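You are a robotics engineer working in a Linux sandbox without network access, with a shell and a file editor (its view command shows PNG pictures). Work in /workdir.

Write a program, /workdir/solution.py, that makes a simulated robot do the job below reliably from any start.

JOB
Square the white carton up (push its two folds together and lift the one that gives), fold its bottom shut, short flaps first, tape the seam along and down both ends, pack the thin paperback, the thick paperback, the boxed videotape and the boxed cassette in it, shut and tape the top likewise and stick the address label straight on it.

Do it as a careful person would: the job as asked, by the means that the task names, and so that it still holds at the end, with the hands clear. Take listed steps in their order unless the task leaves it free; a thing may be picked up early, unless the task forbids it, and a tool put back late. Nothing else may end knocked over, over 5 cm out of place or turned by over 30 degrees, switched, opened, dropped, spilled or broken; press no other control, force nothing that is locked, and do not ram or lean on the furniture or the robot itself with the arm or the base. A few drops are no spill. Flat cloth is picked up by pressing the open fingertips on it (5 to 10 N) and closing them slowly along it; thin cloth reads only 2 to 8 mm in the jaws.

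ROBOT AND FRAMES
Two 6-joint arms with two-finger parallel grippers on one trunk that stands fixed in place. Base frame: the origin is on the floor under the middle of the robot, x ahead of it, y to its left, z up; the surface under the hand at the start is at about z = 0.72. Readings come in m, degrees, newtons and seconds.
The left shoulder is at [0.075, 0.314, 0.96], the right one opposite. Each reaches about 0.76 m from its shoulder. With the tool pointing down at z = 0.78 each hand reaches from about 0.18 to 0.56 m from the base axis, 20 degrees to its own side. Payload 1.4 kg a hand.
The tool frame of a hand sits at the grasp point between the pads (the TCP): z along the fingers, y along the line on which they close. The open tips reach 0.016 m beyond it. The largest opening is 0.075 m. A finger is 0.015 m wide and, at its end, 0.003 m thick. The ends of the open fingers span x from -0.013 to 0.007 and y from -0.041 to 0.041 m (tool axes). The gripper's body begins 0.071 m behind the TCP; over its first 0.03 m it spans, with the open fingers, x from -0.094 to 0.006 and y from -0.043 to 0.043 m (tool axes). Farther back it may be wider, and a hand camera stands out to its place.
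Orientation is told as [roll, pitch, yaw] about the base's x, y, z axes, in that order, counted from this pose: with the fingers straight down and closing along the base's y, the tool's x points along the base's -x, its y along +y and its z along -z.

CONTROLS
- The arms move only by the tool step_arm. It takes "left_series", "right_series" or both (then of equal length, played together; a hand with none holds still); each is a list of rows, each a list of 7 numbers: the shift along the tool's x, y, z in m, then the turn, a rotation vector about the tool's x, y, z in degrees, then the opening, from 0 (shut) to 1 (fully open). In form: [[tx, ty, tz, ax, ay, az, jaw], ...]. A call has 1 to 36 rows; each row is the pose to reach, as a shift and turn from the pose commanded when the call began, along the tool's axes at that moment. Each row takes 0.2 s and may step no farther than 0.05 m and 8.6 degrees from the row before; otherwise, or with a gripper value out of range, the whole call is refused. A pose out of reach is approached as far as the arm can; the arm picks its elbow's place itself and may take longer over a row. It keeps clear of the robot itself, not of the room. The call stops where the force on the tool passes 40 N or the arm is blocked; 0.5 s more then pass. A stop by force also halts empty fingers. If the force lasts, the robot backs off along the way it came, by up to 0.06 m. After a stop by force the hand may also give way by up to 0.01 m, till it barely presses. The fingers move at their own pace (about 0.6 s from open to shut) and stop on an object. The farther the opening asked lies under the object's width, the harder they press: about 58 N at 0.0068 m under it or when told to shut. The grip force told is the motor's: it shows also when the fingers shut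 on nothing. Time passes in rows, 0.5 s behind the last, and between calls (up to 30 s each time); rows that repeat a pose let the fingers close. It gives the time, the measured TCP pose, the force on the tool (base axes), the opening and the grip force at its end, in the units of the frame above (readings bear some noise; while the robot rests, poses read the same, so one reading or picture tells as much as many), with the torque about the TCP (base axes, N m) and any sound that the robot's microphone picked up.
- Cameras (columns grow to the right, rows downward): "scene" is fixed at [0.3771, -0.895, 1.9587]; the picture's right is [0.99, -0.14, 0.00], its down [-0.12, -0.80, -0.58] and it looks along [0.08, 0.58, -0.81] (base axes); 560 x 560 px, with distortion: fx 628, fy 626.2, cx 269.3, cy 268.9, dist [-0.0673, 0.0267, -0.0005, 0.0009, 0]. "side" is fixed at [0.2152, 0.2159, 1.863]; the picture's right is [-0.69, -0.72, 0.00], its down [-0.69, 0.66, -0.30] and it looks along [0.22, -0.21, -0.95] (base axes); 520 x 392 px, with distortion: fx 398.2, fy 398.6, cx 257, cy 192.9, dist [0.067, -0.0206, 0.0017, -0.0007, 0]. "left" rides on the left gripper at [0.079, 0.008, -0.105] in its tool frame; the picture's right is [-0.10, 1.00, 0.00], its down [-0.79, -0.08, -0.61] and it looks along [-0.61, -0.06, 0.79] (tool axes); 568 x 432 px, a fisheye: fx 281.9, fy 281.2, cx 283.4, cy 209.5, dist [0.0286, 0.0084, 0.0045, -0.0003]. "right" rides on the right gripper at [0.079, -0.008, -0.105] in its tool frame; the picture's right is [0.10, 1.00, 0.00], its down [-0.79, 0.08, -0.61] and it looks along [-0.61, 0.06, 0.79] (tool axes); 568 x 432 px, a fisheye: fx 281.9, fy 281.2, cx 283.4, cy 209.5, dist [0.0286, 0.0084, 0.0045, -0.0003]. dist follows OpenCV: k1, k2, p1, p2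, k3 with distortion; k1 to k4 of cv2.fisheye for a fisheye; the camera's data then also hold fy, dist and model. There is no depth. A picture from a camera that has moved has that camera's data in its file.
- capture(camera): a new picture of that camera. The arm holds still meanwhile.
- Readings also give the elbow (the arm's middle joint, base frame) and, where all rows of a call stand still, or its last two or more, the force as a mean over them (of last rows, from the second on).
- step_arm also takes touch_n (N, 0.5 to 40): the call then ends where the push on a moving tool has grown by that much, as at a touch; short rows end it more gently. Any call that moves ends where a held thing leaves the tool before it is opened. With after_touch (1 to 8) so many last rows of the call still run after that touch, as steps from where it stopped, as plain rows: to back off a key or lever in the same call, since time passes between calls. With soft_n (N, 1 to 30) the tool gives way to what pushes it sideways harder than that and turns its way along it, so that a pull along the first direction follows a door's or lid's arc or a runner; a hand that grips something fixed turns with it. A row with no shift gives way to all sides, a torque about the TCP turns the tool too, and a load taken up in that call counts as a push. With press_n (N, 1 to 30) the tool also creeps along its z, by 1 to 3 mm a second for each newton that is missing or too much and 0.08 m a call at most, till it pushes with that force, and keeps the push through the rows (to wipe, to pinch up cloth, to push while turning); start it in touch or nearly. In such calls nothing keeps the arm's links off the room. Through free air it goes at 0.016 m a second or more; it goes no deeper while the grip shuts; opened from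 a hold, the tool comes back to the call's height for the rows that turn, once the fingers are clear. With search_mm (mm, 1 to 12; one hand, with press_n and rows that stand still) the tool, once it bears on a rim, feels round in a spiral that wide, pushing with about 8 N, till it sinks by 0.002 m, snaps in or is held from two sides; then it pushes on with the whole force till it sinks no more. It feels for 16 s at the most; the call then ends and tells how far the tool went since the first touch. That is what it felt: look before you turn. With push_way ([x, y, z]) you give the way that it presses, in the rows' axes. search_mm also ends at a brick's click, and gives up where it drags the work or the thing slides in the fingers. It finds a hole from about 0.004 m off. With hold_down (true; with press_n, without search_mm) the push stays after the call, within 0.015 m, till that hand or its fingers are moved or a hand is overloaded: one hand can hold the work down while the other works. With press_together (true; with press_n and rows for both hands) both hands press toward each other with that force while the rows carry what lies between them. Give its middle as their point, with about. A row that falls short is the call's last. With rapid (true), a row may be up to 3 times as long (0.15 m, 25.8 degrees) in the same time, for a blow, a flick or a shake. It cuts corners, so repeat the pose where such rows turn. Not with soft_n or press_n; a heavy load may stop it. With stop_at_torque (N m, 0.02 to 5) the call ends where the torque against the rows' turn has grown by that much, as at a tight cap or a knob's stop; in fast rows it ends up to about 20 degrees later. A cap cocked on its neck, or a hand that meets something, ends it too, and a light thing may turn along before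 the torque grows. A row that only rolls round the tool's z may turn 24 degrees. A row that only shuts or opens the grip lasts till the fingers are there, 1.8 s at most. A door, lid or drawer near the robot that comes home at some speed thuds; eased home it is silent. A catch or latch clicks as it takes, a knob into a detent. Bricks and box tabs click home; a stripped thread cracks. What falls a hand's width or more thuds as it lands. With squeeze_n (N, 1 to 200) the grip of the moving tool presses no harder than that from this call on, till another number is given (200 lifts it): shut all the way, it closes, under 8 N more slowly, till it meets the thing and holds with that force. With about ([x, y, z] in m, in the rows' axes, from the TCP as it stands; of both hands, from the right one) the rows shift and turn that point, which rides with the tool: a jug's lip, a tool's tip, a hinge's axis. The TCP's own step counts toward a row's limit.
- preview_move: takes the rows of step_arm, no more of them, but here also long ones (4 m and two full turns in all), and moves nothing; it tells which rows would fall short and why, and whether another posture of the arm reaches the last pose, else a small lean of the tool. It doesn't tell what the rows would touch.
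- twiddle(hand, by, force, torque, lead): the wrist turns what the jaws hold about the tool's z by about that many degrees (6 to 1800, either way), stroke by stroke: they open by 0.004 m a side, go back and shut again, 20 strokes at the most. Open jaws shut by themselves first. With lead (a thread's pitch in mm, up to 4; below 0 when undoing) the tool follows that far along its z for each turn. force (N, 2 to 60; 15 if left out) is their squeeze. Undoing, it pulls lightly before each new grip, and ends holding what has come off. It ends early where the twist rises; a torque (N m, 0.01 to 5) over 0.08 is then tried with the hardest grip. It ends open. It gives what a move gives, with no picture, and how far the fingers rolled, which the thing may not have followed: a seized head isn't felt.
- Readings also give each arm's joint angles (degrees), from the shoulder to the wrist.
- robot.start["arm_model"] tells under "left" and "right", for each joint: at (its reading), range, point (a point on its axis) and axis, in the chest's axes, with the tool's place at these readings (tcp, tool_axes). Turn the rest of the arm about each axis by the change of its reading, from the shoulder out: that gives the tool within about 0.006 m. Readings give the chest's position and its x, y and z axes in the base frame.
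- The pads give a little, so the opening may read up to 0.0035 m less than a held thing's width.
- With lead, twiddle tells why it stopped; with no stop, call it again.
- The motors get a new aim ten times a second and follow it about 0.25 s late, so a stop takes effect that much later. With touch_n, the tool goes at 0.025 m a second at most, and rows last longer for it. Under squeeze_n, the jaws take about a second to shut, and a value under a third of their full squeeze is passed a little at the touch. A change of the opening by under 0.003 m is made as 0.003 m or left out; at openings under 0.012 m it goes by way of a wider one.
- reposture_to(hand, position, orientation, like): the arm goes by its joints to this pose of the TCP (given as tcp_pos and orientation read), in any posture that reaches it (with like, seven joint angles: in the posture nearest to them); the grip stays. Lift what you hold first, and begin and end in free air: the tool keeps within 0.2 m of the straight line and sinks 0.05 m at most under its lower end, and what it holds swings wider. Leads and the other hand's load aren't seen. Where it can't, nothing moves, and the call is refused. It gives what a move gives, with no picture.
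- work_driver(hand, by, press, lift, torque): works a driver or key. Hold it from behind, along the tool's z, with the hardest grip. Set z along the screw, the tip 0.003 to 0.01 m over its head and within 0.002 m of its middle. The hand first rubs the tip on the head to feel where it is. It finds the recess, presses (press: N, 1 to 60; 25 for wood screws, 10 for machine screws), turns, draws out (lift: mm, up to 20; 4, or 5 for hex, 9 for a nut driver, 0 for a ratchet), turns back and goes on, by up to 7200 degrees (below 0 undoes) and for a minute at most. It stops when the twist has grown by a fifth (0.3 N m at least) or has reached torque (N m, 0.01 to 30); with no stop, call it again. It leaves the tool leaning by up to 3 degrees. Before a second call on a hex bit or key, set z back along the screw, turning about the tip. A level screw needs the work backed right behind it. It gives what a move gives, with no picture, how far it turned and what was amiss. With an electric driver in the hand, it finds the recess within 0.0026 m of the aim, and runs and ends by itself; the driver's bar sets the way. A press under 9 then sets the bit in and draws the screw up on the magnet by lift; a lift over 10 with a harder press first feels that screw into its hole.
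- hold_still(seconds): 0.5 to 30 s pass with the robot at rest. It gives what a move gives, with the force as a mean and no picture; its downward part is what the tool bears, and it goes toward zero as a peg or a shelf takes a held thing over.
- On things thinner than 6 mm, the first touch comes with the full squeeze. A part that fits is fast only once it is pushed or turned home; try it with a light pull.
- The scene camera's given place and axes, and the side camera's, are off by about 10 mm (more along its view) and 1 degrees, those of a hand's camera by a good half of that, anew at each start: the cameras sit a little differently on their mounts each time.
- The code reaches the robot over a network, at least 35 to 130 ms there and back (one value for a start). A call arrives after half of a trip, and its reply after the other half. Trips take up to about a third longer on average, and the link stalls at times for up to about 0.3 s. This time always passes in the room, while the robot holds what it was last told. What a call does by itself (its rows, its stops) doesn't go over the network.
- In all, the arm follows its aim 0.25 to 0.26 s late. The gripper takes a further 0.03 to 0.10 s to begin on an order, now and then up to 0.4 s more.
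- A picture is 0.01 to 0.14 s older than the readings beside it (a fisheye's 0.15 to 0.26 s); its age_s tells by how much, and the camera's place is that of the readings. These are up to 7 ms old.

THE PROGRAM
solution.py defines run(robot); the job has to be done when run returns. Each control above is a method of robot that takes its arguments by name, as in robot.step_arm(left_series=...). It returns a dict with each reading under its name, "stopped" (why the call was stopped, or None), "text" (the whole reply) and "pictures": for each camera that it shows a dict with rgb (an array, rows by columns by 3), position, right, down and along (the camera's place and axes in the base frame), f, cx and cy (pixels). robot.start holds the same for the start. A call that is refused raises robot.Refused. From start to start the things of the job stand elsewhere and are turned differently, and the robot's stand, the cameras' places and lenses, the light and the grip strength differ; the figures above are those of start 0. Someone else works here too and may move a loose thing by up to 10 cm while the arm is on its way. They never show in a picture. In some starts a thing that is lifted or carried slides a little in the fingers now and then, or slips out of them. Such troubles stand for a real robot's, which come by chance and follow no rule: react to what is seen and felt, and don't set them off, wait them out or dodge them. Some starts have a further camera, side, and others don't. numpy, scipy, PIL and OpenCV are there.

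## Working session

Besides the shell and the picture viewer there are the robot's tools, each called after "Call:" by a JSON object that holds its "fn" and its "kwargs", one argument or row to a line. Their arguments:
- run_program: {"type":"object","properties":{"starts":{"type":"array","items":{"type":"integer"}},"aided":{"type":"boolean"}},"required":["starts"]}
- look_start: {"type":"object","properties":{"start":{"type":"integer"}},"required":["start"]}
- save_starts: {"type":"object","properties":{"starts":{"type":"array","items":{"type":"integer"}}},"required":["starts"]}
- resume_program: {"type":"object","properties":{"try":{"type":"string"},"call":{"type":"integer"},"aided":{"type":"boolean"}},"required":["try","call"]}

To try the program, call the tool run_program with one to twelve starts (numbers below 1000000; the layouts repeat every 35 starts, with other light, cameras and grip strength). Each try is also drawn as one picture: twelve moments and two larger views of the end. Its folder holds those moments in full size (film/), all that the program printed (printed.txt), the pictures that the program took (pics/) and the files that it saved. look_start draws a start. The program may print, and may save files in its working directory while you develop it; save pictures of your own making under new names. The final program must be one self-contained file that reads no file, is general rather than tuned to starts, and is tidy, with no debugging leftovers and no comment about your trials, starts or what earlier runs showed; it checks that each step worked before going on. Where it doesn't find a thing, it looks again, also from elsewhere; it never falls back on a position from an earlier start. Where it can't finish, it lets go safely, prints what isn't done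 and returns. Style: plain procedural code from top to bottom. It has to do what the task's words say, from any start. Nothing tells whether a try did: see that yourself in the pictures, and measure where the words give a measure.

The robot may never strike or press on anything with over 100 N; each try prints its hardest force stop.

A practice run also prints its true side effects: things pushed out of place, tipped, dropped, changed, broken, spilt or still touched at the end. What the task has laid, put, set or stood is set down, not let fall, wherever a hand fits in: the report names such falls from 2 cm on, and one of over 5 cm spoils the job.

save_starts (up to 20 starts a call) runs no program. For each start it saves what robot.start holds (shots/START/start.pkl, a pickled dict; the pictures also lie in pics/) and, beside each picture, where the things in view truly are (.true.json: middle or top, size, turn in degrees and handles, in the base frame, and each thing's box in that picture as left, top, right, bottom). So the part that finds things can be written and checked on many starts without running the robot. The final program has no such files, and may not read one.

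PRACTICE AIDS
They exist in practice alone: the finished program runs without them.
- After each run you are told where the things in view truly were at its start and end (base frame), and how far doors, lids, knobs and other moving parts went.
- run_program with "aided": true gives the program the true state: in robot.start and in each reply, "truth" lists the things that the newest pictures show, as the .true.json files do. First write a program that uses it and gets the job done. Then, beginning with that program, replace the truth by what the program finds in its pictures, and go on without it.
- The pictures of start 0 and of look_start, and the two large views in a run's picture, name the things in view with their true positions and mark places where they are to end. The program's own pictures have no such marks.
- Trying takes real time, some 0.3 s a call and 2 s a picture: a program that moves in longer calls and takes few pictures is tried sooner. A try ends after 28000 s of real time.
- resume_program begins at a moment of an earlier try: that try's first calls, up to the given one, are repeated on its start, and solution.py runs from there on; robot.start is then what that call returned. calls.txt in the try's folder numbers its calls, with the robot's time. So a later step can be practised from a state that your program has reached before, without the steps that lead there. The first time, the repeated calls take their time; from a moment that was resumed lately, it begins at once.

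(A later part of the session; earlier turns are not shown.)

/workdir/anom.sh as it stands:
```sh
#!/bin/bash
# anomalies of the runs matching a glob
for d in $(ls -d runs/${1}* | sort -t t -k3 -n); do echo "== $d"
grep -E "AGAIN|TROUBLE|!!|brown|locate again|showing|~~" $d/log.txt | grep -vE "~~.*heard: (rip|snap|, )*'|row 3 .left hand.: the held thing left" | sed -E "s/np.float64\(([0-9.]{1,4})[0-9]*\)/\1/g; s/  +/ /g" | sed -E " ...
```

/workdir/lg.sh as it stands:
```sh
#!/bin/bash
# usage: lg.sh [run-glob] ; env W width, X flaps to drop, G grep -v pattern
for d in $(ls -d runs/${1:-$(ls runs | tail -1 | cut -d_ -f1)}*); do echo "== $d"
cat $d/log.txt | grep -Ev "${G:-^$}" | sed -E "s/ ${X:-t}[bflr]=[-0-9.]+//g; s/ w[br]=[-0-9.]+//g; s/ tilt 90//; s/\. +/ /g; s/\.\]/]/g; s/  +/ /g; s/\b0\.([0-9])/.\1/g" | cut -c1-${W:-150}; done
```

Call:
{"fn": "run_program", "kwargs": {
  "starts": [65,66,67,68,69,70,71,72,73,74,75,76],
  "aided": true
}}

```text
start 65: the program ran to its end; ended at 359 s after 289 calls; force stops 0; side effects: none; picture: runs/106_start65/film.png
truly, at the start (base frame, m): white carton middle [0.503, -0.06, 0.722], turned -99.0 degrees; thin paperback middle [0.496, 0.227, 0.782], turned 110.0 degrees; white carton inside top [0.447, -0.051, 0.798], turned -99.0 degrees; thick paperback middle [0.476, 0.28, 0.783], turned 110.0 degrees; boxed videotape middle [0.455, 0.336, 0.78], turned 110.0 degrees; boxed cassette middle [0.437, 0.385, 0.763], turned 110.0 degrees; address label middle [0.444, -0.567, 0.803], turned -94.0 degrees; label feeder middle [0.47, -0.569, 0.765], turned -94.0 degrees; blue tape gun middle [0.518, -0.43, 0.757], turned -2.0 degrees; white carton right bottom flap middle [0.377, -0.227,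 0.724], turned to -0.0 degrees (shut 90.0, open 0.0); taping board middle [0.514, -0.504, 0.724], turned -94.0 degrees; order rack middle [0.466, 0.306, 0.735], turned 110.0 degrees; white carton back bottom flap middle [0.379, -0.191, 0.731], turned to 0.0 degrees (shut 90.0, open 0.0); white carton back wall middle [0.479, -0.208, 0.731], turned to 178.0 degrees (shut 90.0, open 0.0)
truly, at the end (base frame, m): white carton middle [0.503, -0.194, 0.722], turned -102.0 degrees; thin paperback middle [0.496, 0.227, 0.782], turned 110.0 degrees; white carton inside top [0.447, -0.182, 0.798], turned -102.0 degrees; thick paperback middle [0.476, 0.28, 0.783], turned 110.0 degrees; boxed videotape middle [0.455, 0.336, 0.78], turned 110.0 degrees; boxed cassette middle [0.437, 0.385, 0.763], turned 110.0 degrees; address label middle [0.444, -0.567, 0.803], turned -94.0 degrees; white carton back bottom flap middle [0.384, -0.261, 0.845], turned to 0.0 degrees (shut 90.0, open 0.0); white carton back wall middle [0.483, -0.282, 0.845], turned to 127.1 degrees (shut 90.0, open 0.0); white carton right bottom flap middle [0.374, -0.327, 0.782], turned to -1.3 degrees (shut 90.0, open 0.0); white carton left bottom flap middle [0.421, -0.109, 0.784], turned to 1.0 degrees (shut 90.0, open 0.0); white carton front bottom flap middle [0.404, -0.172, 0.722], turned to 0.7 degrees (shut 90.0, open 0.0); white carton right wall middle [0.469, -0.347, 0.782], turned to 52.9 degrees (shut 90.0, open 0.0); white carton left wall middle [0.517, -0.129, 0.785], turned to 52.9 degrees (shut 90.0, open 0.0); order rack middle [0.466, 0.306, 0.735], turned 110.0 degrees; white carton back top flap middle [0.582, -0.304, 0.845], turned to 0.3 degrees (shut 90.0, open 0.0)
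truly, parts that move: white carton right bottom flap turns from 90 (shut) to 0 (open) degrees: -0 at the start, -1.5 to -0 on the way, -1.3 at the end; white carton back bottom flap turns from 90 (shut) to 0 (open) degrees: 0 at the start, -0.3 to 1.3 on the way, 0 at the end; white carton back wall turns from 90 (shut) to 0 (open) degrees: 178 at the start, 76.4 to 178 on the way, 127.1 at the end; white carton back top flap turns from 90 (shut) to 0 (open) degrees: 0 at the start, 0 to 0.3 on the way, 0.3 at the end; white carton front bottom flap turns from 90 (shut) to 0 (open) degrees: 0 at the start, 0 to 0.7 on the way, 0.7 at the end; white carton right wall turns from 90 (shut) to 0 (open) degrees: 2 at the start, 2 to 103.6 on the way, 52.9 at the end; white carton left bottom flap turns from 90 (shut) to 0 (open) degrees: 0 at the start, 0 to 1.9 on the way, 1 at the end; white carton left wall turns from 90 (shut) to 0 (open) degrees: 2 at the start, 2 to 103.6 on the way, 52.9 at the end
Stopped: the carton is not squared up. Not done: square the carton up, stand the carton bottom up, crease the near bottom flap, fold the short bottom flaps, fold the long bottom flaps, tape the bottom, lay the carton down, stand the carton on its bottom, pack the thin paperback, pack the thick paperback, pack the boxed videotape, pack the boxed cassette, crease the near top flap, fold the short top flaps, fold the long top flaps, tape the top, put the tape gun back, stick the label on.

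start 66: the program ran to its end; ended at 1178 s after 786 calls; force stops 0; side effects: none; picture: runs/106_start66/film.png
truly, at the start (base frame, m): white carton middle [0.485, 0.079, 0.722], turned -65.0 degrees; thin paperback middle [0.416, 0.325, 0.782], turned 17.0 degrees; white carton inside top [0.433, 0.055, 0.798], turned -65.0 degrees; thick paperback middle [0.469, 0.341, 0.783], turned 17.0 degrees; boxed videotape middle [0.526, 0.359, 0.78], turned 17.0 degrees; boxed cassette middle [0.577, 0.374, 0.763], turned 17.0 degrees; address label middle [0.434, -0.424, 0.803], turned -80.0 degrees; label feeder middle [0.46, -0.42, 0.765], turned -80.0 degrees; taping board middle [0.486, -0.346, 0.724], turned -80.0 degrees; blue tape gun middle [0.471, -0.273, 0.757], turned 12.0 degrees; order rack middle [0.496, 0.35, 0.735], turned 17.0 degrees; white carton right bottom flap middle [0.475, -0.13, 0.724], turned to -0.0 degrees (shut 90.0, open 0.0); white carton back bottom flap middle [0.456, -0.099, 0.731], turned to 0.0 degrees (shut 90.0, open 0.0)
truly, at the end (base frame, m): white carton middle [0.509, -0.029, 0.785], turned -95.0 degrees; address label middle [0.412, -0.021, 0.85], turned -5.0 degrees; white carton right top flap middle [0.426, -0.096, 0.844], turned to 90.0 degrees (shut 90.0, open 0.0); white carton left top flap middle [0.438, 0.051, 0.844], turned to 90.0 degrees (shut 90.0, open 0.0); white carton back top flap middle [0.394, -0.02, 0.848], turned to 90.3 degrees (shut 90.0, open 0.0); white carton right wall middle [0.423, -0.134, 0.785], turned to 89.9 degrees (shut 90.0, open 0.0); white carton left wall middle [0.441, 0.089, 0.785], turned to 89.9 degrees (shut 90.0, open 0.0); white carton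 front top flap middle [0.471, -0.026, 0.848], turned to 90.1 degrees (shut 90.0, open 0.0); white carton back wall middle [0.356, -0.017, 0.785], turned to 90.1 degrees (shut 90.0, open 0.0); blue tape gun middle [0.468, -0.274, 0.757], turned 12.0 degrees; label feeder middle [0.46, -0.42, 0.765], turned -80.0 degrees; taping board middle [0.486, -0.346, 0.724], turned -80.0 degrees; order rack middle [0.496, 0.35, 0.735], turned 17.0 degrees
truly, parts that move: white carton right bottom flap turns from 90 (shut) to 0 (open) degrees: -0 at the start, -0 to 118.1 on the way, 89.7 at the end; white carton back bottom flap turns from 90 (shut) to 0 (open) degrees: 0 at the start, -31.6 to 90.3 on the way, 90 at the end; white carton left bottom flap turns from 90 (shut) to 0 (open) degrees: 0 at the start, -2.1 to 108.6 on the way, 89.7 at the end; white carton front bottom flap turns from 90 (shut) to 0 (open) degrees: 0 at the start, -5 to 90.3 on the way, 90 at the end; white carton left wall turns from 90 (shut) to 0 (open) degrees: 2 at the start, 2 to 135.1 on the way, 89.9 at the end; white carton left top flap turns from 90 (shut) to 0 (open) degrees: 0 at the start, -0.3 to 94.1 on the way, 90 at the end; white carton back wall turns from 90 (shut) to 0 (open) degrees: 178 at the start, 45 to 178 on the way, 90.1 at the end; white carton front top flap turns from 90 (shut) to 0 (open) degrees: 0 at the start, -15.1 to 90.3 on the way, 90.1 at the end
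The carton is packed, taped and labelled.

start 67: the program ran to its end; ended at 1072 s after 770 calls; force stops 0; side effects: none; picture: runs/106_start67/film.png
truly, at the start (base frame, m): white carton middle [0.445, 0.045, 0.722], turned -90.0 degrees; thin paperback middle [0.392, 0.43, 0.782], turned -64.0 degrees; white carton inside top [0.387, 0.045, 0.798], turned -90.0 degrees; thick paperback middle [0.417, 0.38, 0.783], turned -64.0 degrees; boxed videotape middle [0.443, 0.327, 0.78], turned -64.0 degrees; boxed cassette middle [0.466, 0.279, 0.763], turned -64.0 degrees; address label middle [0.395, -0.448, 0.803], turned -90.0 degrees; white carton back bottom flap middle [0.343, -0.105, 0.731], turned to 0.0 degrees (shut 90.0, open 0.0); white carton front bottom flap middle [0.343, 0.045, 0.722], turned to 0.0 degrees (shut 90.0, open 0.0); white carton left bottom flap middle [0.347, 0.08, 0.728], turned to 0.0 degrees (shut 90.0, open 0.0); white carton back wall middle [0.444, -0.105, 0.731], turned to 178.0 degrees (shut 90.0, open 0.0); white carton left wall middle [0.445, 0.08, 0.728], turned to 2.0 degrees (shut 90.0, open 0.0); order rack middle [0.429, 0.355, 0.735], turned -64.0 degrees; white carton back top flap middle [0.546, -0.105, 0.731], turned to 0.0 degrees (shut 90.0, open 0.0); white carton front top flap middle [0.546, 0.045, 0.722], turned to 0.0 degrees (shut 90.0, open 0.0); white carton left top flap middle [0.542, 0.08, 0.728], turned to 0.0 degrees (shut 90.0, open 0.0)
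truly, at the end (base frame, m): white carton middle [0.493, -0.026, 0.785], turned -95.0 degrees; address label middle [0.395, -0.021, 0.85], turned -5.0 degrees; white carton right top flap middle [0.411, -0.093, 0.844], turned to 89.9 degrees (shut 90.0, open 0.0); white carton left top flap middle [0.423, 0.054, 0.844], turned to 89.9 degrees (shut 90.0, open 0.0); white carton right wall middle [0.407, -0.131, 0.785], turned to 89.8 degrees (shut 90.0, open 0.0); white carton back top flap middle [0.378, -0.016, 0.848], turned to 90.2 degrees (shut 90.0, open 0.0); white carton left wall middle [0.426, 0.092, 0.785], turned to 89.8 degrees (shut 90.0, open 0.0); white carton front top flap middle [0.455, -0.022, 0.848], turned to 90.1 degrees (shut 90.0, open 0.0); white carton back wall middle [0.34, -0.013, 0.785], turned to 90.2 degrees (shut 90.0, open 0.0); blue tape gun middle [0.46, -0.307, 0.757], turned 2.0 degrees; order rack middle [0.429, 0.355, 0.735], turned -64.0 degrees; label feeder middle [0.421, -0.448, 0.765], turned -90.0 degrees; taping board middle [0.46, -0.38, 0.724], turned -90.0 degrees
truly, parts that move: white carton back bottom flap turns from 90 (shut) to 0 (open) degrees: 0 at the start, -14.5 to 90.3 on the way, 90 at the end; white carton front bottom flap turns from 90 (shut) to 0 (open) degrees: 0 at the start, -2.5 to 90.3 on the way, 90 at the end; white carton left bottom flap turns from 90 (shut) to 0 (open) degrees: 0 at the start, -0.4 to 107.6 on the way, 89.7 at the end; white carton back wall turns from 90 (shut) to 0 (open) degrees: 178 at the start, 45 to 178 on the way, 90.2 at the end; white carton left wall turns from 90 (shut) to 0 (open) degrees: 2 at the start, 2 to 135 on the way, 89.8 at the end; white carton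 back top flap turns from 90 (shut) to 0 (open) degrees: 0 at the start, -0.9 to 90.3 on the way, 90.2 at the end; white carton front top flap turns from 90 (shut) to 0 (open) degrees: 0 at the start, -10.5 to 90.3 on the way, 90.1 at the end; white carton left top flap turns from 90 (shut) to 0 (open) degrees: 0 at the start, 0 to 94.1 on the way, 89.9 at the end
The carton is packed, taped and labelled.

start 68: the program ran to its end; ended at 1252 s after 883 calls; force stops 0; side effects: none; picture: runs/106_start68/film.png
truly, at the start (base frame, m): white carton middle [0.495, 0.045, 0.722], turned -90.0 degrees; thin paperback middle [0.619, 0.301, 0.782], turned 148.0 degrees; white carton inside top [0.437, 0.045, 0.798], turned -90.0 degrees; thick paperback middle [0.572, 0.331, 0.783], turned 148.0 degrees; boxed videotape middle [0.521, 0.363, 0.78], turned 148.0 degrees; boxed cassette middle [0.477, 0.391, 0.763], turned 148.0 degrees; address label middle [0.445, -0.448, 0.803], turned -90.0 degrees; label feeder middle [0.471, -0.448, 0.765], turned -90.0 degrees; taping board middle [0.51, -0.38, 0.724], turned -90.0 degrees; blue tape gun middle [0.508, -0.306, 0.757], turned 2.0 degrees; white carton right bottom flap middle [0.397, -0.14, 0.724], turned to -0.0 degrees (shut 90.0, open 0.0); white carton back bottom flap middle [0.393, -0.105, 0.731], turned to 0.0 degrees (shut 90.0, open 0.0); white carton right wall middle [0.494, -0.14, 0.724], turned to 2.0 degrees (shut 90.0, open 0.0); order rack middle [0.548, 0.346, 0.735], turned 148.0 degrees
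truly, at the end (base frame, m): white carton middle [0.531, -0.039, 0.785], turned -96.0 degrees; address label middle [0.436, -0.029, 0.85], turned -6.0 degrees; white carton right top flap middle [0.446, -0.104, 0.844], turned to 89.9 degrees (shut 90.0, open 0.0); white carton back top flap middle [0.416, -0.027, 0.848], turned to 90.2 degrees (shut 90.0, open 0.0); white carton right wall middle [0.442, -0.142, 0.785], turned to 89.8 degrees (shut 90.0, open 0.0); white carton left top flap middle [0.462, 0.042, 0.844], turned to 89.9 degrees (shut 90.0, open 0.0); white carton back wall middle [0.378, -0.023, 0.785], turned to 90.2 degrees (shut 90.0, open 0.0); white carton left wall middle [0.466, 0.08, 0.785], turned to 89.8 degrees (shut 90.0, open 0.0); white carton front top flap middle [0.493, -0.035, 0.848], turned to 90.1 degrees (shut 90.0, open 0.0); blue tape gun middle [0.504, -0.31, 0.757], turned 2.0 degrees; label feeder middle [0.471, -0.448, 0.765], turned -90.0 degrees; taping board middle [0.51, -0.38, 0.724], turned -90.0 degrees; order rack middle [0.548, 0.347, 0.735], turned 147.0 degrees
truly, parts that move: white carton right bottom flap turns from 90 (shut) to 0 (open) degrees: -0 at the start, -0.6 to 117.1 on the way, 89.7 at the end; white carton back bottom flap turns from 90 (shut) to 0 (open) degrees: 0 at the start, -22.6 to 90.3 on the way, 90 at the end; white carton right wall turns from 90 (shut) to 0 (open) degrees: 2 at the start, 2 to 135.1 on the way, 89.8 at the end; white carton back wall turns from 90 (shut) to 0 (open) degrees: 178 at the start, 45 to 178 on the way, 90.2 at the end; white carton left bottom flap turns from 90 (shut) to 0 (open) degrees: 0 at the start, 0 to 105.4 on the way, 89.7 at the end; white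 carton front bottom flap turns from 90 (shut) to 0 (open) degrees: 0 at the start, -4.4 to 90.3 on the way, 90.1 at the end; white carton left wall turns from 90 (shut) to 0 (open) degrees: 2 at the start, 2 to 135.1 on the way, 89.8 at the end; white carton back top flap turns from 90 (shut) to 0 (open) degrees: 0 at the start, -0.3 to 90.3 on the way, 90.2 at the end
The carton is packed, taped and labelled.

start 69: the program ran to its end; ended at 1247 s after 823 calls; force stops 1, the hardest at 42 N; side effects: none; picture: runs/106_start69/film.png
truly, at the start (base frame, m): white carton middle [0.422, 0.023, 0.722], turned -3.0 degrees; thin paperback middle [0.488, 0.314, 0.782], turned -170.0 degrees; white carton inside top [0.419, -0.034, 0.798], turned -3.0 degrees; thick paperback middle [0.433, 0.304, 0.783], turned -170.0 degrees; boxed videotape middle [0.375, 0.294, 0.78], turned -170.0 degrees; boxed cassette middle [0.323, 0.284, 0.763], turned -170.0 degrees; address label middle [0.402, -0.511, 0.803], turned -87.0 degrees; white carton left bottom flap middle [0.382, -0.072, 0.728], turned to 0.0 degrees (shut 90.0, open 0.0); white carton left wall middle [0.387, 0.025, 0.728], turned to 2.0 degrees (shut 90.0, open 0.0); white carton front bottom flap middle [0.417, -0.078, 0.722], turned to 0.0 degrees (shut 90.0, open 0.0); white carton left top flap middle [0.391, 0.122, 0.728], turned to 0.0 degrees (shut 90.0, open 0.0); order rack middle [0.406, 0.299, 0.735], turned -170.0 degrees; white carton front top flap middle [0.426, 0.125, 0.722], turned to 0.0 degrees (shut 90.0, open 0.0); white carton back bottom flap middle [0.567, -0.085, 0.731], turned to 0.0 degrees (shut 90.0, open 0.0); white carton back wall middle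 [0.571, 0.016, 0.731], turned to 178.0 degrees (shut 90.0, open 0.0); blue tape gun middle [0.458, -0.366, 0.757], turned 5.0 degrees
truly, at the end (base frame, m): white carton middle [0.501, -0.031, 0.785], turned -96.0 degrees; address label middle [0.405, -0.021, 0.85], turned -6.0 degrees; white carton right top flap middle [0.416, -0.096, 0.844], turned to 89.8 degrees (shut 90.0, open 0.0); white carton left top flap middle [0.433, 0.05, 0.844], turned to 89.8 degrees (shut 90.0, open 0.0); white carton right wall middle [0.412, -0.134, 0.785], turned to 89.8 degrees (shut 90.0, open 0.0); white carton back top flap middle [0.386, -0.019, 0.848], turned to 90.1 degrees (shut 90.0, open 0.0); white carton left wall middle [0.437, 0.088, 0.785], turned to 89.8 degrees (shut 90.0, open 0.0); white carton front top flap middle [0.463, -0.027, 0.848], turned to 90.1 degrees (shut 90.0, open 0.0); white carton back wall middle [0.348, -0.015, 0.785], turned to 90.2 degrees (shut 90.0, open 0.0); order rack middle [0.406, 0.299, 0.735], turned -170.0 degrees; blue tape gun middle [0.457, -0.368, 0.757], turned 5.0 degrees; taping board middle [0.464, -0.44, 0.724], turned -87.0 degrees; label feeder middle [0.428, -0.51, 0.765], turned -87.0 degrees
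truly, parts that move: white carton left bottom flap turns from 90 (shut) to 0 (open) degrees: 0 at the start, 0 to 109.8 on the way, 89.7 at the end; white carton left wall turns from 90 (shut) to 0 (open) degrees: 2 at the start, 2 to 135 on the way, 89.8 at the end; white carton front bottom flap turns from 90 (shut) to 0 (open) degrees: 0 at the start, -1.5 to 90.3 on the way, 90 at the end; white carton left top flap turns from 90 (shut) to 0 (open) degrees: 0 at the start, 0 to 94.1 on the way, 89.8 at the end; white carton front top flap turns from 90 (shut) to 0 (open) degrees: 0 at the start, -10.2 to 90.3 on the way, 90.1 at the end; white carton back bottom flap turns from 90 (shut) to 0 (open) degrees: 0 at the start, -17.8 to 90.3 on the way, 90 at the end; white carton back wall turns from 90 (shut) to 0 (open) degrees: 178 at the start, 45 to 178 on the way, 90.2 at the end; white carton back top flap turns from 90 (shut) to 0 (open) degrees: 0 at the start, -0.9 to 90.3 on the way, 90.1 at the end
The carton is packed, taped and labelled.

start 70: the program ran to its end; ended at 1050 s after 749 calls; force stops 0; side effects: none; picture: runs/106_start70/film.png
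truly, at the start (base frame, m): white carton middle [0.461, 0.038, 0.722], turned -67.0 degrees; thin paperback middle [0.429, 0.401, 0.782], turned -59.0 degrees; white carton inside top [0.409, 0.016, 0.798], turned -67.0 degrees; thick paperback middle [0.457, 0.353, 0.783], turned -59.0 degrees; boxed videotape middle [0.488, 0.302, 0.78], turned -59.0 degrees; boxed cassette middle [0.515, 0.257, 0.763], turned -59.0 degrees; address label middle [0.405, -0.487, 0.803], turned -84.0 degrees; white carton front bottom flap middle [0.368, -0.002, 0.722], turned to 0.0 degrees (shut 90.0, open 0.0); white carton left bottom flap middle [0.358, 0.032, 0.728], turned to 0.0 degrees (shut 90.0, open 0.0); white carton back bottom flap middle [0.428, -0.14, 0.731], turned to 0.0 degrees (shut 90.0, open 0.0); white carton left wall middle [0.447, 0.071, 0.728], turned to 2.0 degrees (shut 90.0, open 0.0); white carton back wall middle [0.521, -0.099, 0.731], turned to 178.0 degrees (shut 90.0, open 0.0); white carton right wall middle [0.535, -0.132, 0.724], turned to 2.0 degrees (shut 90.0, open 0.0); order rack middle [0.472, 0.329, 0.735], turned -59.0 degrees; blue tape gun middle [0.454, -0.339, 0.757], turned 8.0 degrees; white carton left top flap middle [0.537, 0.109, 0.728], turned to 0.0 degrees (shut 90.0, open 0.0)
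truly, at the end (base frame, m): white carton middle [0.491, -0.039, 0.785], turned -92.0 degrees; address label middle [0.397, -0.028, 0.85], turned -2.0 degrees; white carton right top flap middle [0.411, -0.109, 0.844], turned to 89.9 degrees (shut 90.0, open 0.0); white carton back top flap middle [0.376, -0.034, 0.848], turned to 90.2 degrees (shut 90.0, open 0.0); white carton right wall middle [0.41, -0.147, 0.785], turned to 89.9 degrees (shut 90.0, open 0.0); white carton left top flap middle [0.417, 0.038, 0.844], turned to 89.9 degrees (shut 90.0, open 0.0); white carton front top flap middle [0.453, -0.037, 0.848], turned to 90.1 degrees (shut 90.0, open 0.0); white carton back wall middle [0.338, -0.033, 0.785], turned to 90.1 degrees (shut 90.0, open 0.0); white carton left wall middle [0.419, 0.076, 0.785], turned to 89.9 degrees (shut 90.0, open 0.0); blue tape gun middle [0.451, -0.34, 0.757], turned 8.0 degrees; order rack middle [0.472, 0.329, 0.735], turned -59.0 degrees; taping board middle [0.463, -0.413, 0.724], turned -84.0 degrees; label feeder middle [0.431, -0.484, 0.765], turned -84.0 degrees
truly, parts that move: white carton front bottom flap turns from 90 (shut) to 0 (open) degrees: 0 at the start, -2.8 to 90.3 on the way, 90.1 at the end; white carton left bottom flap turns from 90 (shut) to 0 (open) degrees: 0 at the start, -1.2 to 107.9 on the way, 89.7 at the end; white carton back bottom flap turns from 90 (shut) to 0 (open) degrees: 0 at the start, -12.9 to 90.3 on the way, 90 at the end; white carton left wall turns from 90 (shut) to 0 (open) degrees: 2 at the start, 2 to 135 on the way, 89.9 at the end; white carton back wall turns from 90 (shut) to 0 (open) degrees: 178 at the start, 45 to 178 on the way, 90.1 at the end; white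 carton right wall turns from 90 (shut) to 0 (open) degrees: 2 at the start, 2 to 135.1 on the way, 89.9 at the end; white carton left top flap turns from 90 (shut) to 0 (open) degrees: 0 at the start, 0 to 94.1 on the way, 89.9 at the end; white carton front top flap turns from 90 (shut) to 0 (open) degrees: 0 at the start, -11 to 90.3 on the way, 90.1 at the end
The carton is packed, taped and labelled.

start 71: the program ran to its end; ended at 1368 s after 908 calls; force stops 26, the hardest at 53 N; side effects: none; picture: runs/106_start71/film.png
truly, at the start (base frame, m): white carton middle [0.446, 0.051, 0.722], turned -84.0 degrees; thin paperback middle [0.518, 0.333, 0.782], turned 118.0 degrees; white carton inside top [0.389, 0.045, 0.798], turned -84.0 degrees; thick paperback middle [0.491, 0.382, 0.783], turned 118.0 degrees; boxed videotape middle [0.463, 0.435, 0.78], turned 118.0 degrees; boxed cassette middle [0.438, 0.481, 0.763], turned 118.0 degrees; address label middle [0.443, -0.47, 0.803], turned -72.0 degrees; label feeder middle [0.468, -0.462, 0.765], turned -72.0 degrees; blue tape gun middle [0.46, -0.316, 0.757], turned 20.0 degrees; taping board middle [0.484, -0.386, 0.724], turned -72.0 degrees; white carton right bottom flap middle [0.368, -0.143, 0.724], turned to -0.0 degrees (shut 90.0, open 0.0); white carton back bottom flap middle [0.361, -0.108, 0.731], turned to 0.0 degrees (shut 90.0, open 0.0); order rack middle [0.478, 0.407, 0.735], turned 118.0 degrees; white carton right wall middle [0.465, -0.133, 0.724], turned to 2.0 degrees (shut 90.0, open 0.0); white carton back wall middle [0.461, -0.098, 0.731], turned to 178.0 degrees (shut 90.0, open 0.0)
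truly, at the end (base frame, m): white carton middle [0.457, 0.071, 0.785], turned 16.0 degrees; thin paperback middle [0.439, 0.053, 0.781], turned -155.0 degrees; thick paperback middle [0.481, 0.039, 0.782], turned 3.0 degrees; boxed videotape middle [0.465, -0.009, 0.78], turned -145.0 degrees; boxed cassette middle [0.508, -0.042, 0.761], turned 16.0 degrees; address label middle [0.443, -0.47, 0.803], turned -72.0 degrees; white carton left top flap middle [0.383, -0.03, 0.88], turned to 19.5 degrees (shut 90.0, open 0.0); white carton front top flap middle [0.457, 0.071, 0.886], turned to -0.6 degrees (shut 90.0, open 0.0); white carton back top flap middle [0.5, -0.078, 0.886], turned to -1.1 degrees (shut 90.0, open 0.0); white carton left wall middle [0.371, -0.034, 0.785], turned to 89.8 degrees (shut 90.0, open 0.0); white carton back wall middle [0.5, -0.077, 0.785], turned to 90.2 degrees (shut 90.0, open 0.0); blue tape gun middle [0.459, -0.318, 0.757], turned 19.0 degrees; white carton left bottom flap middle [0.408, -0.023, 0.725], turned to 89.7 degrees (shut 90.0, open 0.0); white carton right top flap middle [0.556, 0.019, 0.866], turned to 54.3 degrees (shut 90.0, open 0.0); taping board middle [0.484, -0.386, 0.724], turned -72.0 degrees; label feeder middle [0.468, -0.462, 0.765], turned -72.0 degrees
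truly, parts that move: white carton right bottom flap turns from 90 (shut) to 0 (open) degrees: -0 at the start, -0 to 117.8 on the way, 89.7 at the end; white carton back bottom flap turns from 90 (shut) to 0 (open) degrees: 0 at the start, -32.4 to 90.3 on the way, 90 at the end; white carton right wall turns from 90 (shut) to 0 (open) degrees: 2 at the start, 2 to 135.1 on the way, 89.8 at the end; white carton back wall turns from 90 (shut) to 0 (open) degrees: 178 at the start, 45 to 178 on the way, 90.2 at the end; white carton back top flap turns from 90 (shut) to 0 (open) degrees: 0 at the start, -2.6 to 4.6 on the way, -1.1 at the end; white carton left bottom flap turns from 90 (shut) to 0 (open) degrees: 0 at the start, -0.8 to 106.6 on the way, 89.7 at the end; white carton front bottom flap turns from 90 (shut) to 0 (open) degrees: 0 at the start, -2.7 to 90.3 on the way, 90 at the end; white carton left wall turns from 90 (shut) to 0 (open) degrees: 2 at the start, 2 to 135.1 on the way, 89.8 at the end
Stopped: the long flaps are not both held down. Not done: tape the top, put the tape gun back, stick the label on.

start 72: the program ran to its end; ended at 1232 s after 853 calls; force stops 0; side effects: none; picture: runs/106_start72/film.png
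truly, at the start (base frame, m): thin paperback middle [0.354, 0.474, 0.782], turned -88.0 degrees; white carton inside top [0.337, 0.095, 0.798], turned -90.0 degrees; thick paperback middle [0.356, 0.418, 0.783], turned -88.0 degrees; boxed videotape middle [0.358, 0.358, 0.78], turned -88.0 degrees; boxed cassette middle [0.361, 0.305, 0.763], turned -88.0 degrees; address label middle [0.345, -0.398, 0.803], turned -90.0 degrees; label feeder middle [0.371, -0.398, 0.765], turned -90.0 degrees; taping board middle [0.41, -0.33, 0.724], turned -90.0 degrees; blue tape gun middle [0.408, -0.256, 0.757], turned 2.0 degrees; order rack middle [0.357, 0.39, 0.735], turned -88.0 degrees; white carton left bottom flap middle [0.297, 0.13, 0.728], turned to 0.0 degrees (shut 90.0, open 0.0); white carton left wall middle [0.395, 0.13, 0.728], turned to 2.0 degrees (shut 90.0, open 0.0); white carton front bottom flap middle [0.293, 0.095, 0.722], turned to 0.0 degrees (shut 90.0, open 0.0); white carton right bottom flap middle [0.297, -0.09, 0.724], turned to -0.0 degrees (shut 90.0, open 0.0); white carton right wall middle [0.394, -0.09, 0.724], turned to 2.0 degrees (shut 90.0, open 0.0); white carton left top flap middle [0.492, 0.13, 0.728], turned to 0.0 degrees (shut 90.0, open 0.0)
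truly, at the end (base frame, m): white carton middle [0.495, -0.028, 0.785], turned -94.0 degrees; address label middle [0.389, -0.018, 0.85], turned -3.0 degrees; white carton right top flap middle [0.413, -0.096, 0.844], turned to 89.9 degrees (shut 90.0, open 0.0); white carton left top flap middle [0.423, 0.051, 0.844], turned to 89.9 degrees (shut 90.0, open 0.0); white carton back top flap middle [0.379, -0.02, 0.848], turned to 90.2 degrees (shut 90.0, open 0.0); white carton right wall middle [0.41, -0.134, 0.785], turned to 89.9 degrees (shut 90.0, open 0.0); white carton left wall middle [0.425, 0.089, 0.785], turned to 89.9 degrees (shut 90.0, open 0.0); white carton front top flap middle [0.456, -0.025, 0.848], turned to 90.1 degrees (shut 90.0, open 0.0); blue tape gun middle [0.408, -0.259, 0.757], turned 0.0 degrees; white carton back wall middle [0.341, -0.018, 0.785], turned to 90.1 degrees (shut 90.0, open 0.0); label feeder middle [0.371, -0.398, 0.765], turned -90.0 degrees; taping board middle [0.41, -0.33, 0.724], turned -90.0 degrees; order rack middle [0.357, 0.39, 0.735], turned -88.0 degrees
truly, parts that move: white carton left bottom flap turns from 90 (shut) to 0 (open) degrees: 0 at the start, 0 to 106.4 on the way, 89.7 at the end; white carton left wall turns from 90 (shut) to 0 (open) degrees: 2 at the start, 2 to 135 on the way, 89.9 at the end; white carton front bottom flap turns from 90 (shut) to 0 (open) degrees: 0 at the start, -4.7 to 90.3 on the way, 90.1 at the end; white carton right bottom flap turns from 90 (shut) to 0 (open) degrees: -0 at the start, -0 to 116.6 on the way, 89.7 at the end; white carton right wall turns from 90 (shut) to 0 (open) degrees: 2 at the start, 2 to 135 on the way, 89.9 at the end; white carton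 left top flap turns from 90 (shut) to 0 (open) degrees: 0 at the start, 0 to 94.1 on the way, 89.9 at the end; white carton back wall turns from 90 (shut) to 0 (open) degrees: 178 at the start, 45 to 178 on the way, 90.1 at the end; white carton back bottom flap turns from 90 (shut) to 0 (open) degrees: 0 at the start, -12.2 to 90.3 on the way, 90 at the end
The carton is packed, taped and labelled.

start 73: the program ran to its end; ended at 1125 s after 765 calls; force stops 0; side effects: none; picture: runs/106_start73/film.png
truly, at the start (base frame, m): white carton middle [0.452, -0.087, 0.722], turned -86.0 degrees; thin paperback middle [0.428, 0.308, 0.782], turned -31.0 degrees; white carton inside top [0.395, -0.092, 0.798], turned -86.0 degrees; thick paperback middle [0.476, 0.28, 0.783], turned -31.0 degrees; boxed videotape middle [0.527, 0.249, 0.78], turned -31.0 degrees; boxed cassette middle [0.573, 0.223, 0.763], turned -31.0 degrees; address label middle [0.419, -0.56, 0.803], turned -85.0 degrees; white carton front bottom flap middle [0.351, -0.095, 0.722], turned to 0.0 degrees (shut 90.0, open 0.0); white carton back bottom flap middle [0.362, -0.245, 0.731], turned to 0.0 degrees (shut 90.0, open 0.0); white carton left bottom flap middle [0.352, -0.06, 0.728], turned to 0.0 degrees (shut 90.0, open 0.0); white carton left wall middle [0.449, -0.052, 0.728], turned to 2.0 degrees (shut 90.0, open 0.0); white carton back wall middle [0.463, -0.237, 0.731], turned to 178.0 degrees (shut 90.0, open 0.0); white carton left top flap middle [0.546, -0.045, 0.728], turned to 0.0 degrees (shut 90.0, open 0.0); white carton front top flap middle [0.553, -0.08, 0.722], turned to 0.0 degrees (shut 90.0, open 0.0); white carton back top flap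 middle [0.564, -0.229, 0.731], turned to 0.0 degrees (shut 90.0, open 0.0); order rack middle [0.5, 0.265, 0.735], turned -31.0 degrees
truly, at the end (base frame, m): white carton middle [0.505, -0.035, 0.785], turned -96.0 degrees; address label middle [0.406, -0.028, 0.85], turned -6.0 degrees; white carton right top flap middle [0.421, -0.101, 0.844], turned to 89.8 degrees (shut 90.0, open 0.0); white carton back top flap middle [0.39, -0.024, 0.848], turned to 90.1 degrees (shut 90.0, open 0.0); white carton right wall middle [0.417, -0.139, 0.785], turned to 89.8 degrees (shut 90.0, open 0.0); white carton left top flap middle [0.436, 0.046, 0.844], turned to 89.8 degrees (shut 90.0, open 0.0); white carton left wall middle [0.44, 0.084, 0.785], turned to 89.8 degrees (shut 90.0, open 0.0); white carton front top flap middle [0.467, -0.031, 0.848], turned to 90.1 degrees (shut 90.0, open 0.0); white carton back wall middle [0.352, -0.02, 0.785], turned to 90.2 degrees (shut 90.0, open 0.0); order rack middle [0.5, 0.265, 0.735], turned -31.0 degrees; blue tape gun middle [0.471, -0.412, 0.757], turned 7.0 degrees; taping board middle [0.478, -0.487, 0.724], turned -85.0 degrees; label feeder middle [0.445, -0.558, 0.765], turned -85.0 degrees
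truly, parts that move: white carton front bottom flap turns from 90 (shut) to 0 (open) degrees: 0 at the start, -1.4 to 90.3 on the way, 90.1 at the end; white carton back bottom flap turns from 90 (shut) to 0 (open) degrees: 0 at the start, -17.5 to 90.3 on the way, 90 at the end; white carton left bottom flap turns from 90 (shut) to 0 (open) degrees: 0 at the start, 0 to 107.9 on the way, 89.7 at the end; white carton left wall turns from 90 (shut) to 0 (open) degrees: 2 at the start, 2 to 135.1 on the way, 89.8 at the end; white carton back wall turns from 90 (shut) to 0 (open) degrees: 178 at the start, 45 to 178 on the way, 90.2 at the end; white carton left top flap turns from 90 (shut) to 0 (open) degrees: 0 at the start, 0 to 94.1 on the way, 89.8 at the end; white carton front top flap turns from 90 (shut) to 0 (open) degrees: 0 at the start, -12.7 to 90.3 on the way, 90.1 at the end; white carton back top flap turns from 90 (shut) to 0 (open) degrees: 0 at the start, -1.5 to 90.3 on the way, 90.1 at the end
The carton is packed, taped and labelled.

start 74: the program ran to its end; ended at 1110 s after 782 calls; force stops 0; side effects: none; picture: runs/106_start74/film.png
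truly, at the start (base frame, m): white carton middle [0.453, 0.102, 0.722], turned -101.0 degrees; thin paperback middle [0.474, 0.432, 0.782], turned -22.0 degrees; white carton inside top [0.397, 0.113, 0.798], turned -101.0 degrees; thick paperback middle [0.526, 0.411, 0.783], turned -22.0 degrees; boxed videotape middle [0.581, 0.388, 0.78], turned -22.0 degrees; boxed cassette middle [0.63, 0.368, 0.763], turned -22.0 degrees; address label middle [0.398, -0.471, 0.803], turned -92.0 degrees; white carton back bottom flap middle [0.324, -0.025, 0.731], turned to 0.0 degrees (shut 90.0, open 0.0); white carton back wall middle [0.423, -0.045, 0.731], turned to 178.0 degrees (shut 90.0, open 0.0); white carton front bottom flap middle [0.353, 0.122, 0.722], turned to 0.0 degrees (shut 90.0, open 0.0); white carton left bottom flap middle [0.364, 0.155, 0.728], turned to 0.0 degrees (shut 90.0, open 0.0); white carton left wall middle [0.46, 0.136, 0.728], turned to 2.0 degrees (shut 90.0, open 0.0); white carton back top flap middle [0.523, -0.065, 0.731], turned to 0.0 degrees (shut 90.0, open 0.0); white carton front top flap middle [0.552, 0.082, 0.722], turned to 0.0 degrees (shut 90.0, open 0.0); white carton left top flap middle [0.555, 0.117, 0.728], turned to 0.0 degrees (shut 90.0, open 0.0); blue tape gun middle [0.468, -0.331, 0.757], turned 0.0 degrees
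truly, at the end (base frame, m): white carton middle [0.492, -0.032, 0.785], turned -93.0 degrees; address label middle [0.392, -0.026, 0.85], turned -3.0 degrees; white carton right top flap middle [0.411, -0.102, 0.844], turned to 89.9 degrees (shut 90.0, open 0.0); white carton back top flap middle [0.376, -0.026, 0.848], turned to 90.2 degrees (shut 90.0, open 0.0); white carton right wall middle [0.409, -0.14, 0.785], turned to 89.8 degrees (shut 90.0, open 0.0); white carton left top flap middle [0.419, 0.045, 0.844], turned to 89.9 degrees (shut 90.0, open 0.0); white carton front top flap middle [0.454, -0.03, 0.848], turned to 90.1 degrees (shut 90.0, open 0.0); white carton left wall middle [0.421, 0.083, 0.785], turned to 89.8 degrees (shut 90.0, open 0.0); white carton back wall middle [0.338, -0.024, 0.785], turned to 90.2 degrees (shut 90.0, open 0.0); blue tape gun middle [0.465, -0.334, 0.757], turned -1.0 degrees; label feeder middle [0.424, -0.472, 0.765], turned -92.0 degrees; taping board middle [0.466, -0.405, 0.724], turned -92.0 degrees; order rack middle [0.55, 0.401, 0.735], turned -25.0 degrees
truly, parts that move: white carton back bottom flap turns from 90 (shut) to 0 (open) degrees: 0 at the start, -16.5 to 90.3 on the way, 90 at the end; white carton back wall turns from 90 (shut) to 0 (open) degrees: 178 at the start, 45 to 178 on the way, 90.2 at the end; white carton front bottom flap turns from 90 (shut) to 0 (open) degrees: 0 at the start, -3.1 to 90.3 on the way, 90 at the end; white carton left bottom flap turns from 90 (shut) to 0 (open) degrees: 0 at the start, 0 to 108.8 on the way, 89.7 at the end; white carton left wall turns from 90 (shut) to 0 (open) degrees: 2 at the start, 2 to 135.1 on the way, 89.8 at the end; white carton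 back top flap turns from 90 (shut) to 0 (open) degrees: 0 at the start, -1.4 to 90.3 on the way, 90.2 at the end; white carton front top flap turns from 90 (shut) to 0 (open) degrees: 0 at the start, -14.6 to 90.3 on the way, 90.1 at the end; white carton left top flap turns from 90 (shut) to 0 (open) degrees: 0 at the start, 0 to 94.1 on the way, 89.9 at the end
The carton is packed, taped and labelled.

start 75: the program ran to its end; ended at 1108 s after 791 calls; force stops 0; side effects: none; picture: runs/106_start75/film.png
truly, at the start (base frame, m): white carton middle [0.428, 0.072, 0.722], turned -99.0 degrees; thin paperback middle [0.488, 0.433, 0.782], turned -137.0 degrees; white carton inside top [0.372, 0.08, 0.798], turned -99.0 degrees; thick paperback middle [0.447, 0.395, 0.783], turned -137.0 degrees; boxed videotape middle [0.404, 0.354, 0.78], turned -137.0 degrees; boxed cassette middle [0.365, 0.318, 0.763], turned -137.0 degrees; address label middle [0.346, -0.41, 0.803], turned -90.0 degrees; label feeder middle [0.372, -0.41, 0.765], turned -90.0 degrees; taping board middle [0.41, -0.342, 0.724], turned -90.0 degrees; blue tape gun middle [0.408, -0.268, 0.757], turned 2.0 degrees; order rack middle [0.427, 0.375, 0.735], turned -137.0 degrees; white carton right bottom flap middle [0.304, -0.097, 0.724], turned to -0.0 degrees (shut 90.0, open 0.0); white carton right wall middle [0.401, -0.112, 0.724], turned to 2.0 degrees (shut 90.0, open 0.0); white carton back bottom flap middle [0.306, -0.061, 0.731], turned to 0.0 degrees (shut 90.0, open 0.0); white carton back wall middle [0.406, -0.077, 0.731], turned to 178.0 degrees (shut 90.0, open 0.0); white carton back top flap middle [0.506, -0.092, 0.731], turned to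 0.0 degrees (shut 90.0, open 0.0)
truly, at the end (base frame, m): white carton middle [0.494, -0.034, 0.785], turned -95.0 degrees; address label middle [0.397, -0.024, 0.85], turned -4.0 degrees; white carton right top flap middle [0.411, -0.101, 0.844], turned to 89.9 degrees (shut 90.0, open 0.0); white carton back top flap middle [0.379, -0.024, 0.848], turned to 90.2 degrees (shut 90.0, open 0.0); white carton right wall middle [0.408, -0.139, 0.785], turned to 89.8 degrees (shut 90.0, open 0.0); white carton left top flap middle [0.424, 0.046, 0.844], turned to 89.9 degrees (shut 90.0, open 0.0); white carton front top flap middle [0.456, -0.031, 0.848], turned to 90.1 degrees (shut 90.0, open 0.0); white carton left wall middle [0.428, 0.084, 0.785], turned to 89.8 degrees (shut 90.0, open 0.0); white carton back wall middle [0.341, -0.021, 0.785], turned to 90.2 degrees (shut 90.0, open 0.0); blue tape gun middle [0.409, -0.268, 0.757], turned 1.0 degrees; label feeder middle [0.372, -0.41, 0.765], turned -90.0 degrees; taping board middle [0.41, -0.342, 0.724], turned -90.0 degrees; order rack middle [0.427, 0.376, 0.735], turned -137.0 degrees
truly, parts that move: white carton right bottom flap turns from 90 (shut) to 0 (open) degrees: -0 at the start, -0 to 119.7 on the way, 89.7 at the end; white carton right wall turns from 90 (shut) to 0 (open) degrees: 2 at the start, 2 to 135 on the way, 89.8 at the end; white carton back bottom flap turns from 90 (shut) to 0 (open) degrees: 0 at the start, -27.6 to 90.3 on the way, 90 at the end; white carton back wall turns from 90 (shut) to 0 (open) degrees: 178 at the start, 45 to 178 on the way, 90.2 at the end; white carton back top flap turns from 90 (shut) to 0 (open) degrees: 0 at the start, -2.3 to 90.3 on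 the way, 90.2 at the end; white carton front bottom flap turns from 90 (shut) to 0 (open) degrees: 0 at the start, -5.2 to 90.3 on the way, 90.1 at the end; white carton left bottom flap turns from 90 (shut) to 0 (open) degrees: 0 at the start, -0.9 to 107.2 on the way, 89.7 at the end; white carton left wall turns from 90 (shut) to 0 (open) degrees: 2 at the start, 2 to 135 on the way, 89.8 at the end
The carton is packed, taped and labelled.

start 76: the program ran to its end; ended at 1419 s after 926 calls; force stops 0; side effects: none; picture: runs/106_start76/film.png
truly, at the start (base frame, m): white carton middle [0.381, 0.2, 0.722], turned 13.0 degrees; thin paperback middle [0.46, 0.446, 0.782], turned 126.0 degrees; white carton inside top [0.393, 0.145, 0.798], turned 13.0 degrees; thick paperback middle [0.427, 0.491, 0.783], turned 126.0 degrees; boxed videotape middle [0.392, 0.539, 0.78], turned 126.0 degrees; boxed cassette middle [0.36, 0.582, 0.763], turned 126.0 degrees; address label middle [0.381, -0.376, 0.803], turned -79.0 degrees; label feeder middle [0.407, -0.371, 0.765], turned -79.0 degrees; blue tape gun middle [0.415, -0.224, 0.757], turned 13.0 degrees; taping board middle [0.431, -0.296, 0.724], turned -79.0 degrees; order rack middle [0.411, 0.513, 0.735], turned 126.0 degrees; orange t-shirt middle [0.741, -0.402, 0.752], its own corners (two of the hem, then the upper outer ends) [[0.745, -0.481, 0.721], [0.737, -0.409, 0.721], [0.839, -0.353, 0.721], [0.664, -0.457, 0.721]], the middle of its top edge [0.763, -0.318, 0.725], 20% lying open; white carton left top flap middle [0.326, 0.288, 0.728], turned to 0.0 degrees (shut 90.0, open 0.0); white carton front top flap middle [0.359, 0.299, 0.722], turned to 0.0 degrees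 (shut 90.0, open 0.0); white carton left bottom flap middle [0.368, 0.098, 0.728], turned to 0.0 degrees (shut 90.0, open 0.0); white carton front bottom flap middle [0.403, 0.101, 0.722], turned to 0.0 degrees (shut 90.0, open 0.0)
truly, at the end (base frame, m): address label middle [0.395, 0.008, 0.85], turned -5.0 degrees; white carton right top flap middle [0.407, -0.068, 0.844], turned to 89.9 degrees (shut 90.0, open 0.0); white carton left top flap middle [0.423, 0.078, 0.844], turned to 89.9 degrees (shut 90.0, open 0.0); white carton back top flap middle [0.377, 0.009, 0.848], turned to 90.2 degrees (shut 90.0, open 0.0); white carton right wall middle [0.403, -0.106, 0.785], turned to 89.9 degrees (shut 90.0, open 0.0); white carton left wall middle [0.427, 0.116, 0.785], turned to 89.9 degrees (shut 90.0, open 0.0); blue tape gun middle [0.415, -0.224, 0.757], turned 13.0 degrees; white carton back wall middle [0.339, 0.013, 0.785], turned to 90.1 degrees (shut 90.0, open 0.0); white carton front top flap middle [0.454, 0.001, 0.848], turned to 90.1 degrees (shut 90.0, open 0.0); label feeder middle [0.407, -0.371, 0.765], turned -79.0 degrees; taping board middle [0.431, -0.296, 0.724], turned -79.0 degrees; order rack middle [0.411, 0.513, 0.735], turned 126.0 degrees
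truly, parts that move: white carton left top flap turns from 90 (shut) to 0 (open) degrees: 0 at the start, 0 to 94.1 on the way, 89.9 at the end; white carton front top flap turns from 90 (shut) to 0 (open) degrees: 0 at the start, -11.4 to 90.3 on the way, 90.1 at the end; white carton left bottom flap turns from 90 (shut) to 0 (open) degrees: 0 at the start, 0 to 106.3 on the way, 89.7 at the end; white carton front bottom flap turns from 90 (shut) to 0 (open) degrees: 0 at the start, -4.8 to 90.3 on the way, 90.1 at the end; white carton left wall turns from 90 (shut) to 0 (open) degrees: 2 at the start, 2 to 135 on the way, 89.9 at the end; white carton back wall turns from 90 (shut) to 0 (open) degrees: 178 at the start, 45 to 178 on the way, 90.1 at the end; white carton back top flap turns from 90 (shut) to 0 (open) degrees: 0 at the start, -0.7 to 90.3 on the way, 90.2 at the end; white carton back bottom flap turns from 90 (shut) to 0 (open) degrees: 0 at the start, -12.4 to 90.3 on the way, 90 at the end
The carton is packed, taped and labelled.
```

```bash
cd /workdir && G="      in" W=170 ./lg.sh 106_start65 | cut -c1-150; ./anom.sh 106 | cut -c1-700
```

```text
== runs/106_start65
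 find flat carton [ .488 -.132] -98.5 .18
 find board [ .514 -.502] -4.0 .08
 find gun [ .422 -.443] -1.8 .1
 find label [ .445 -.565] -4.2 .35
 find rack [.465 .308] 20.8 .37
#### mark find the things call 29 t 38.4
 room .0101 [ .488 -.132 .72 ] -98.5 [-.0396 .0059 0 ] (0, 16)
 slid to [ .4754 -.1194 -104.3873]
 find flat carton [ .477 -.119] -105.1 .2
 room .0196 [ .4774 -.1194 .72 ] -105.1373 [-.0386 .0104 0 ] (16, 8)
#### mark placed call 46 t 83.2
 landed -2.2 -1.8 6.7 6.5 (16, 8)
 planted [-2.2 -2.9 .3] [1.8 .3 6 ] .3674
 bitten [-3.2 -5.1 -.2] [-3.2 11.7 3.4] .3663
 T 40 t=117.5: C[.523, -.07, .722] yaw -104.0 tilt 0; bb=1.3 bf=.2 bl=1.2 br=-.1 wl=40.5
 span .3475 [-2.7 -2 .3]
 square [ -7.6 -14.2 14.2] [-5.2 5.3 -.5] .2324
 ~~ call 85 ['heard: thud']
 fit [ .5012 -.1834 .7615] -114.3859 34.0785 .8539
 T after t=147.8: C[.525, -.128, .722] yaw -115.0 tilt 0; bb=0 bf=.7 bl=1.1 br=-1.4 wl=33.8
 room -.0127 [ .4959 -.1951 .72 ] -114.3859 [-.0364 .0165 0 ] (16, 0)
#### mark placed call 95 t 147.8
 landed -2.2 70.9 4.6 1.8 (16, 0)
 fit [ .4984 -.194 .7704] -113.0944 40.5784 .9081
 T after t=195.6: C[.519, -.142, .722] yaw -113.0 tilt 0; bb=0 bf=.7 bl=1.1 br=-1.4 wl=39.3
 room -.0063 [ .4914 -.2105 .72 ] -113.0944 [-.0368 .0157 0 ] (16, 8)
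#### mark placed call 140 t 195.6
 landed -2.9 82.8 5.7 1.0 (16, 8)
 T 40 t=238.2: C[.504, -.182, .722] yaw -111.0 tilt 0; bb=0 bf=.7 bl=1 br=-1.4 wl=64.6
 span .2909 [-15.8 -28.4 11 ]
 fit [ .4933 -.219 .7802] -110.0339 51.9834 .926
 T after t=247.5: C[.508, -.177, .722] yaw -111.0 tilt 0; bb=0 bf=.7 bl=1 br=-1.4 wl=52.2
 room -.0312 [ .4835 -.2461 .72 ] -110.0339 [-.0376 .0137 0 ] (16, 8)
#### mark placed call 189 t 247.5
 landed -2.4 105.5 7.1 1.6 (16, 8)
 fit [ .4946 -.2276 .7794] -106.8837 52.1287 .8538
 T after t=297.2: C[.506, -.184, .722] yaw -108.0 tilt 0; bb=0 bf=.7 bl=1 br=-1.4 wl=52.6
 room -.0313 [ .4862 -.2553 .72 ] -106.8837 [-.0383 .0116 0 ] (16, 16)
#### mark placed call 236 t 297.2
 landed -2.6 106.1 7.0 1.8 (16, 16)
 fit [ .4952 -.2377 .7809] -101.4637 52.5588 .8523
 T after t=346.4: C[.503, -.194, .722] yaw -102.0 tilt 0; bb=0 bf=.7 bl=1 br=-1.3 wl=52.9
 TROUBLE the carton is not squared up
== runs/106_start65
 ~~ call 85 ['heard: thud']| TROUBLE the carton is not squared up|
== runs/106_start66
 brown [1.0, 1.0, 1.0]| brown [1.0, 1.0, 1.0]| showing 0.0|
== runs/106_start67
 brown [1.0, 1.0, 1.0]| brown [1.0, 1.0, 1.0]| showing 0.0|
== runs/106_start68
 brown [0.47, 1.0, 1.0]| AGAIN the tape doesn't lie along the seam and down both ends| brown [1.0, 1.0, 1.0]| brown [1.0, 1.0, 1.0]| showing 0.0|
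== runs/106_start69
 !! call 119 row 10 (right hand): passed its limit at 42 N (the readings are from after the stop)| brown [1.0, 1.0, 1.0]| brown [1.0, 1.0, 1.0]| showing 0.0|
== runs/106_start70
 brown [1.0, 1.0, 1.0]| brown [1.0, 1.0, 1.0]| showing 0.0|
== runs/106_start71
 brown [1.0, 1.0, 1.0]| !! call 554 row 6 (left hand): passed its limit at 53 N (the readings are from after the stop)| !! call 586 row 6 (left hand): passed its limit at 46 N (the readings are from after the stop)| !! call 626 row 5 (left hand): passed its limit at 40 N (the readings are from after the stop)| !! call 630 row 3 (left hand): passed its limit at 40 N (the readings are from after the stop)| !! call 709 row 5 (left hand): passed its limit at 44 N (the readings are from after the stop)| !! call 712 row 10 (left hand): passed its limit at 45 N (the readings are from after the stop)| !! call 715 row 11 (left hand): passed its limit at 48 N (the readings are from after the stop)| !!
== runs/106_start72
 brown [1.0, 1.0, 1.0]| brown [1.0, 1.0, 1.0]| showing 0.0|
== runs/106_start73
 brown [1.0, 1.0, 1.0]| brown [1.0, 1.0, 1.0]| showing 0.0|
== runs/106_start74
 brown [1.0, 1.0, 1.0]| brown [1.0, 1.0, 1.0]| showing 0.0|
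== runs/106_start75
 brown [1.0, 1.0, 1.0]| brown [1.0, 1.0, 1.0]| showing 0.0|
== runs/106_start76
 brown [1.0, 1.0, 1.0]| brown [1.0, 1.0, 1.0]| showing 0.0|
```

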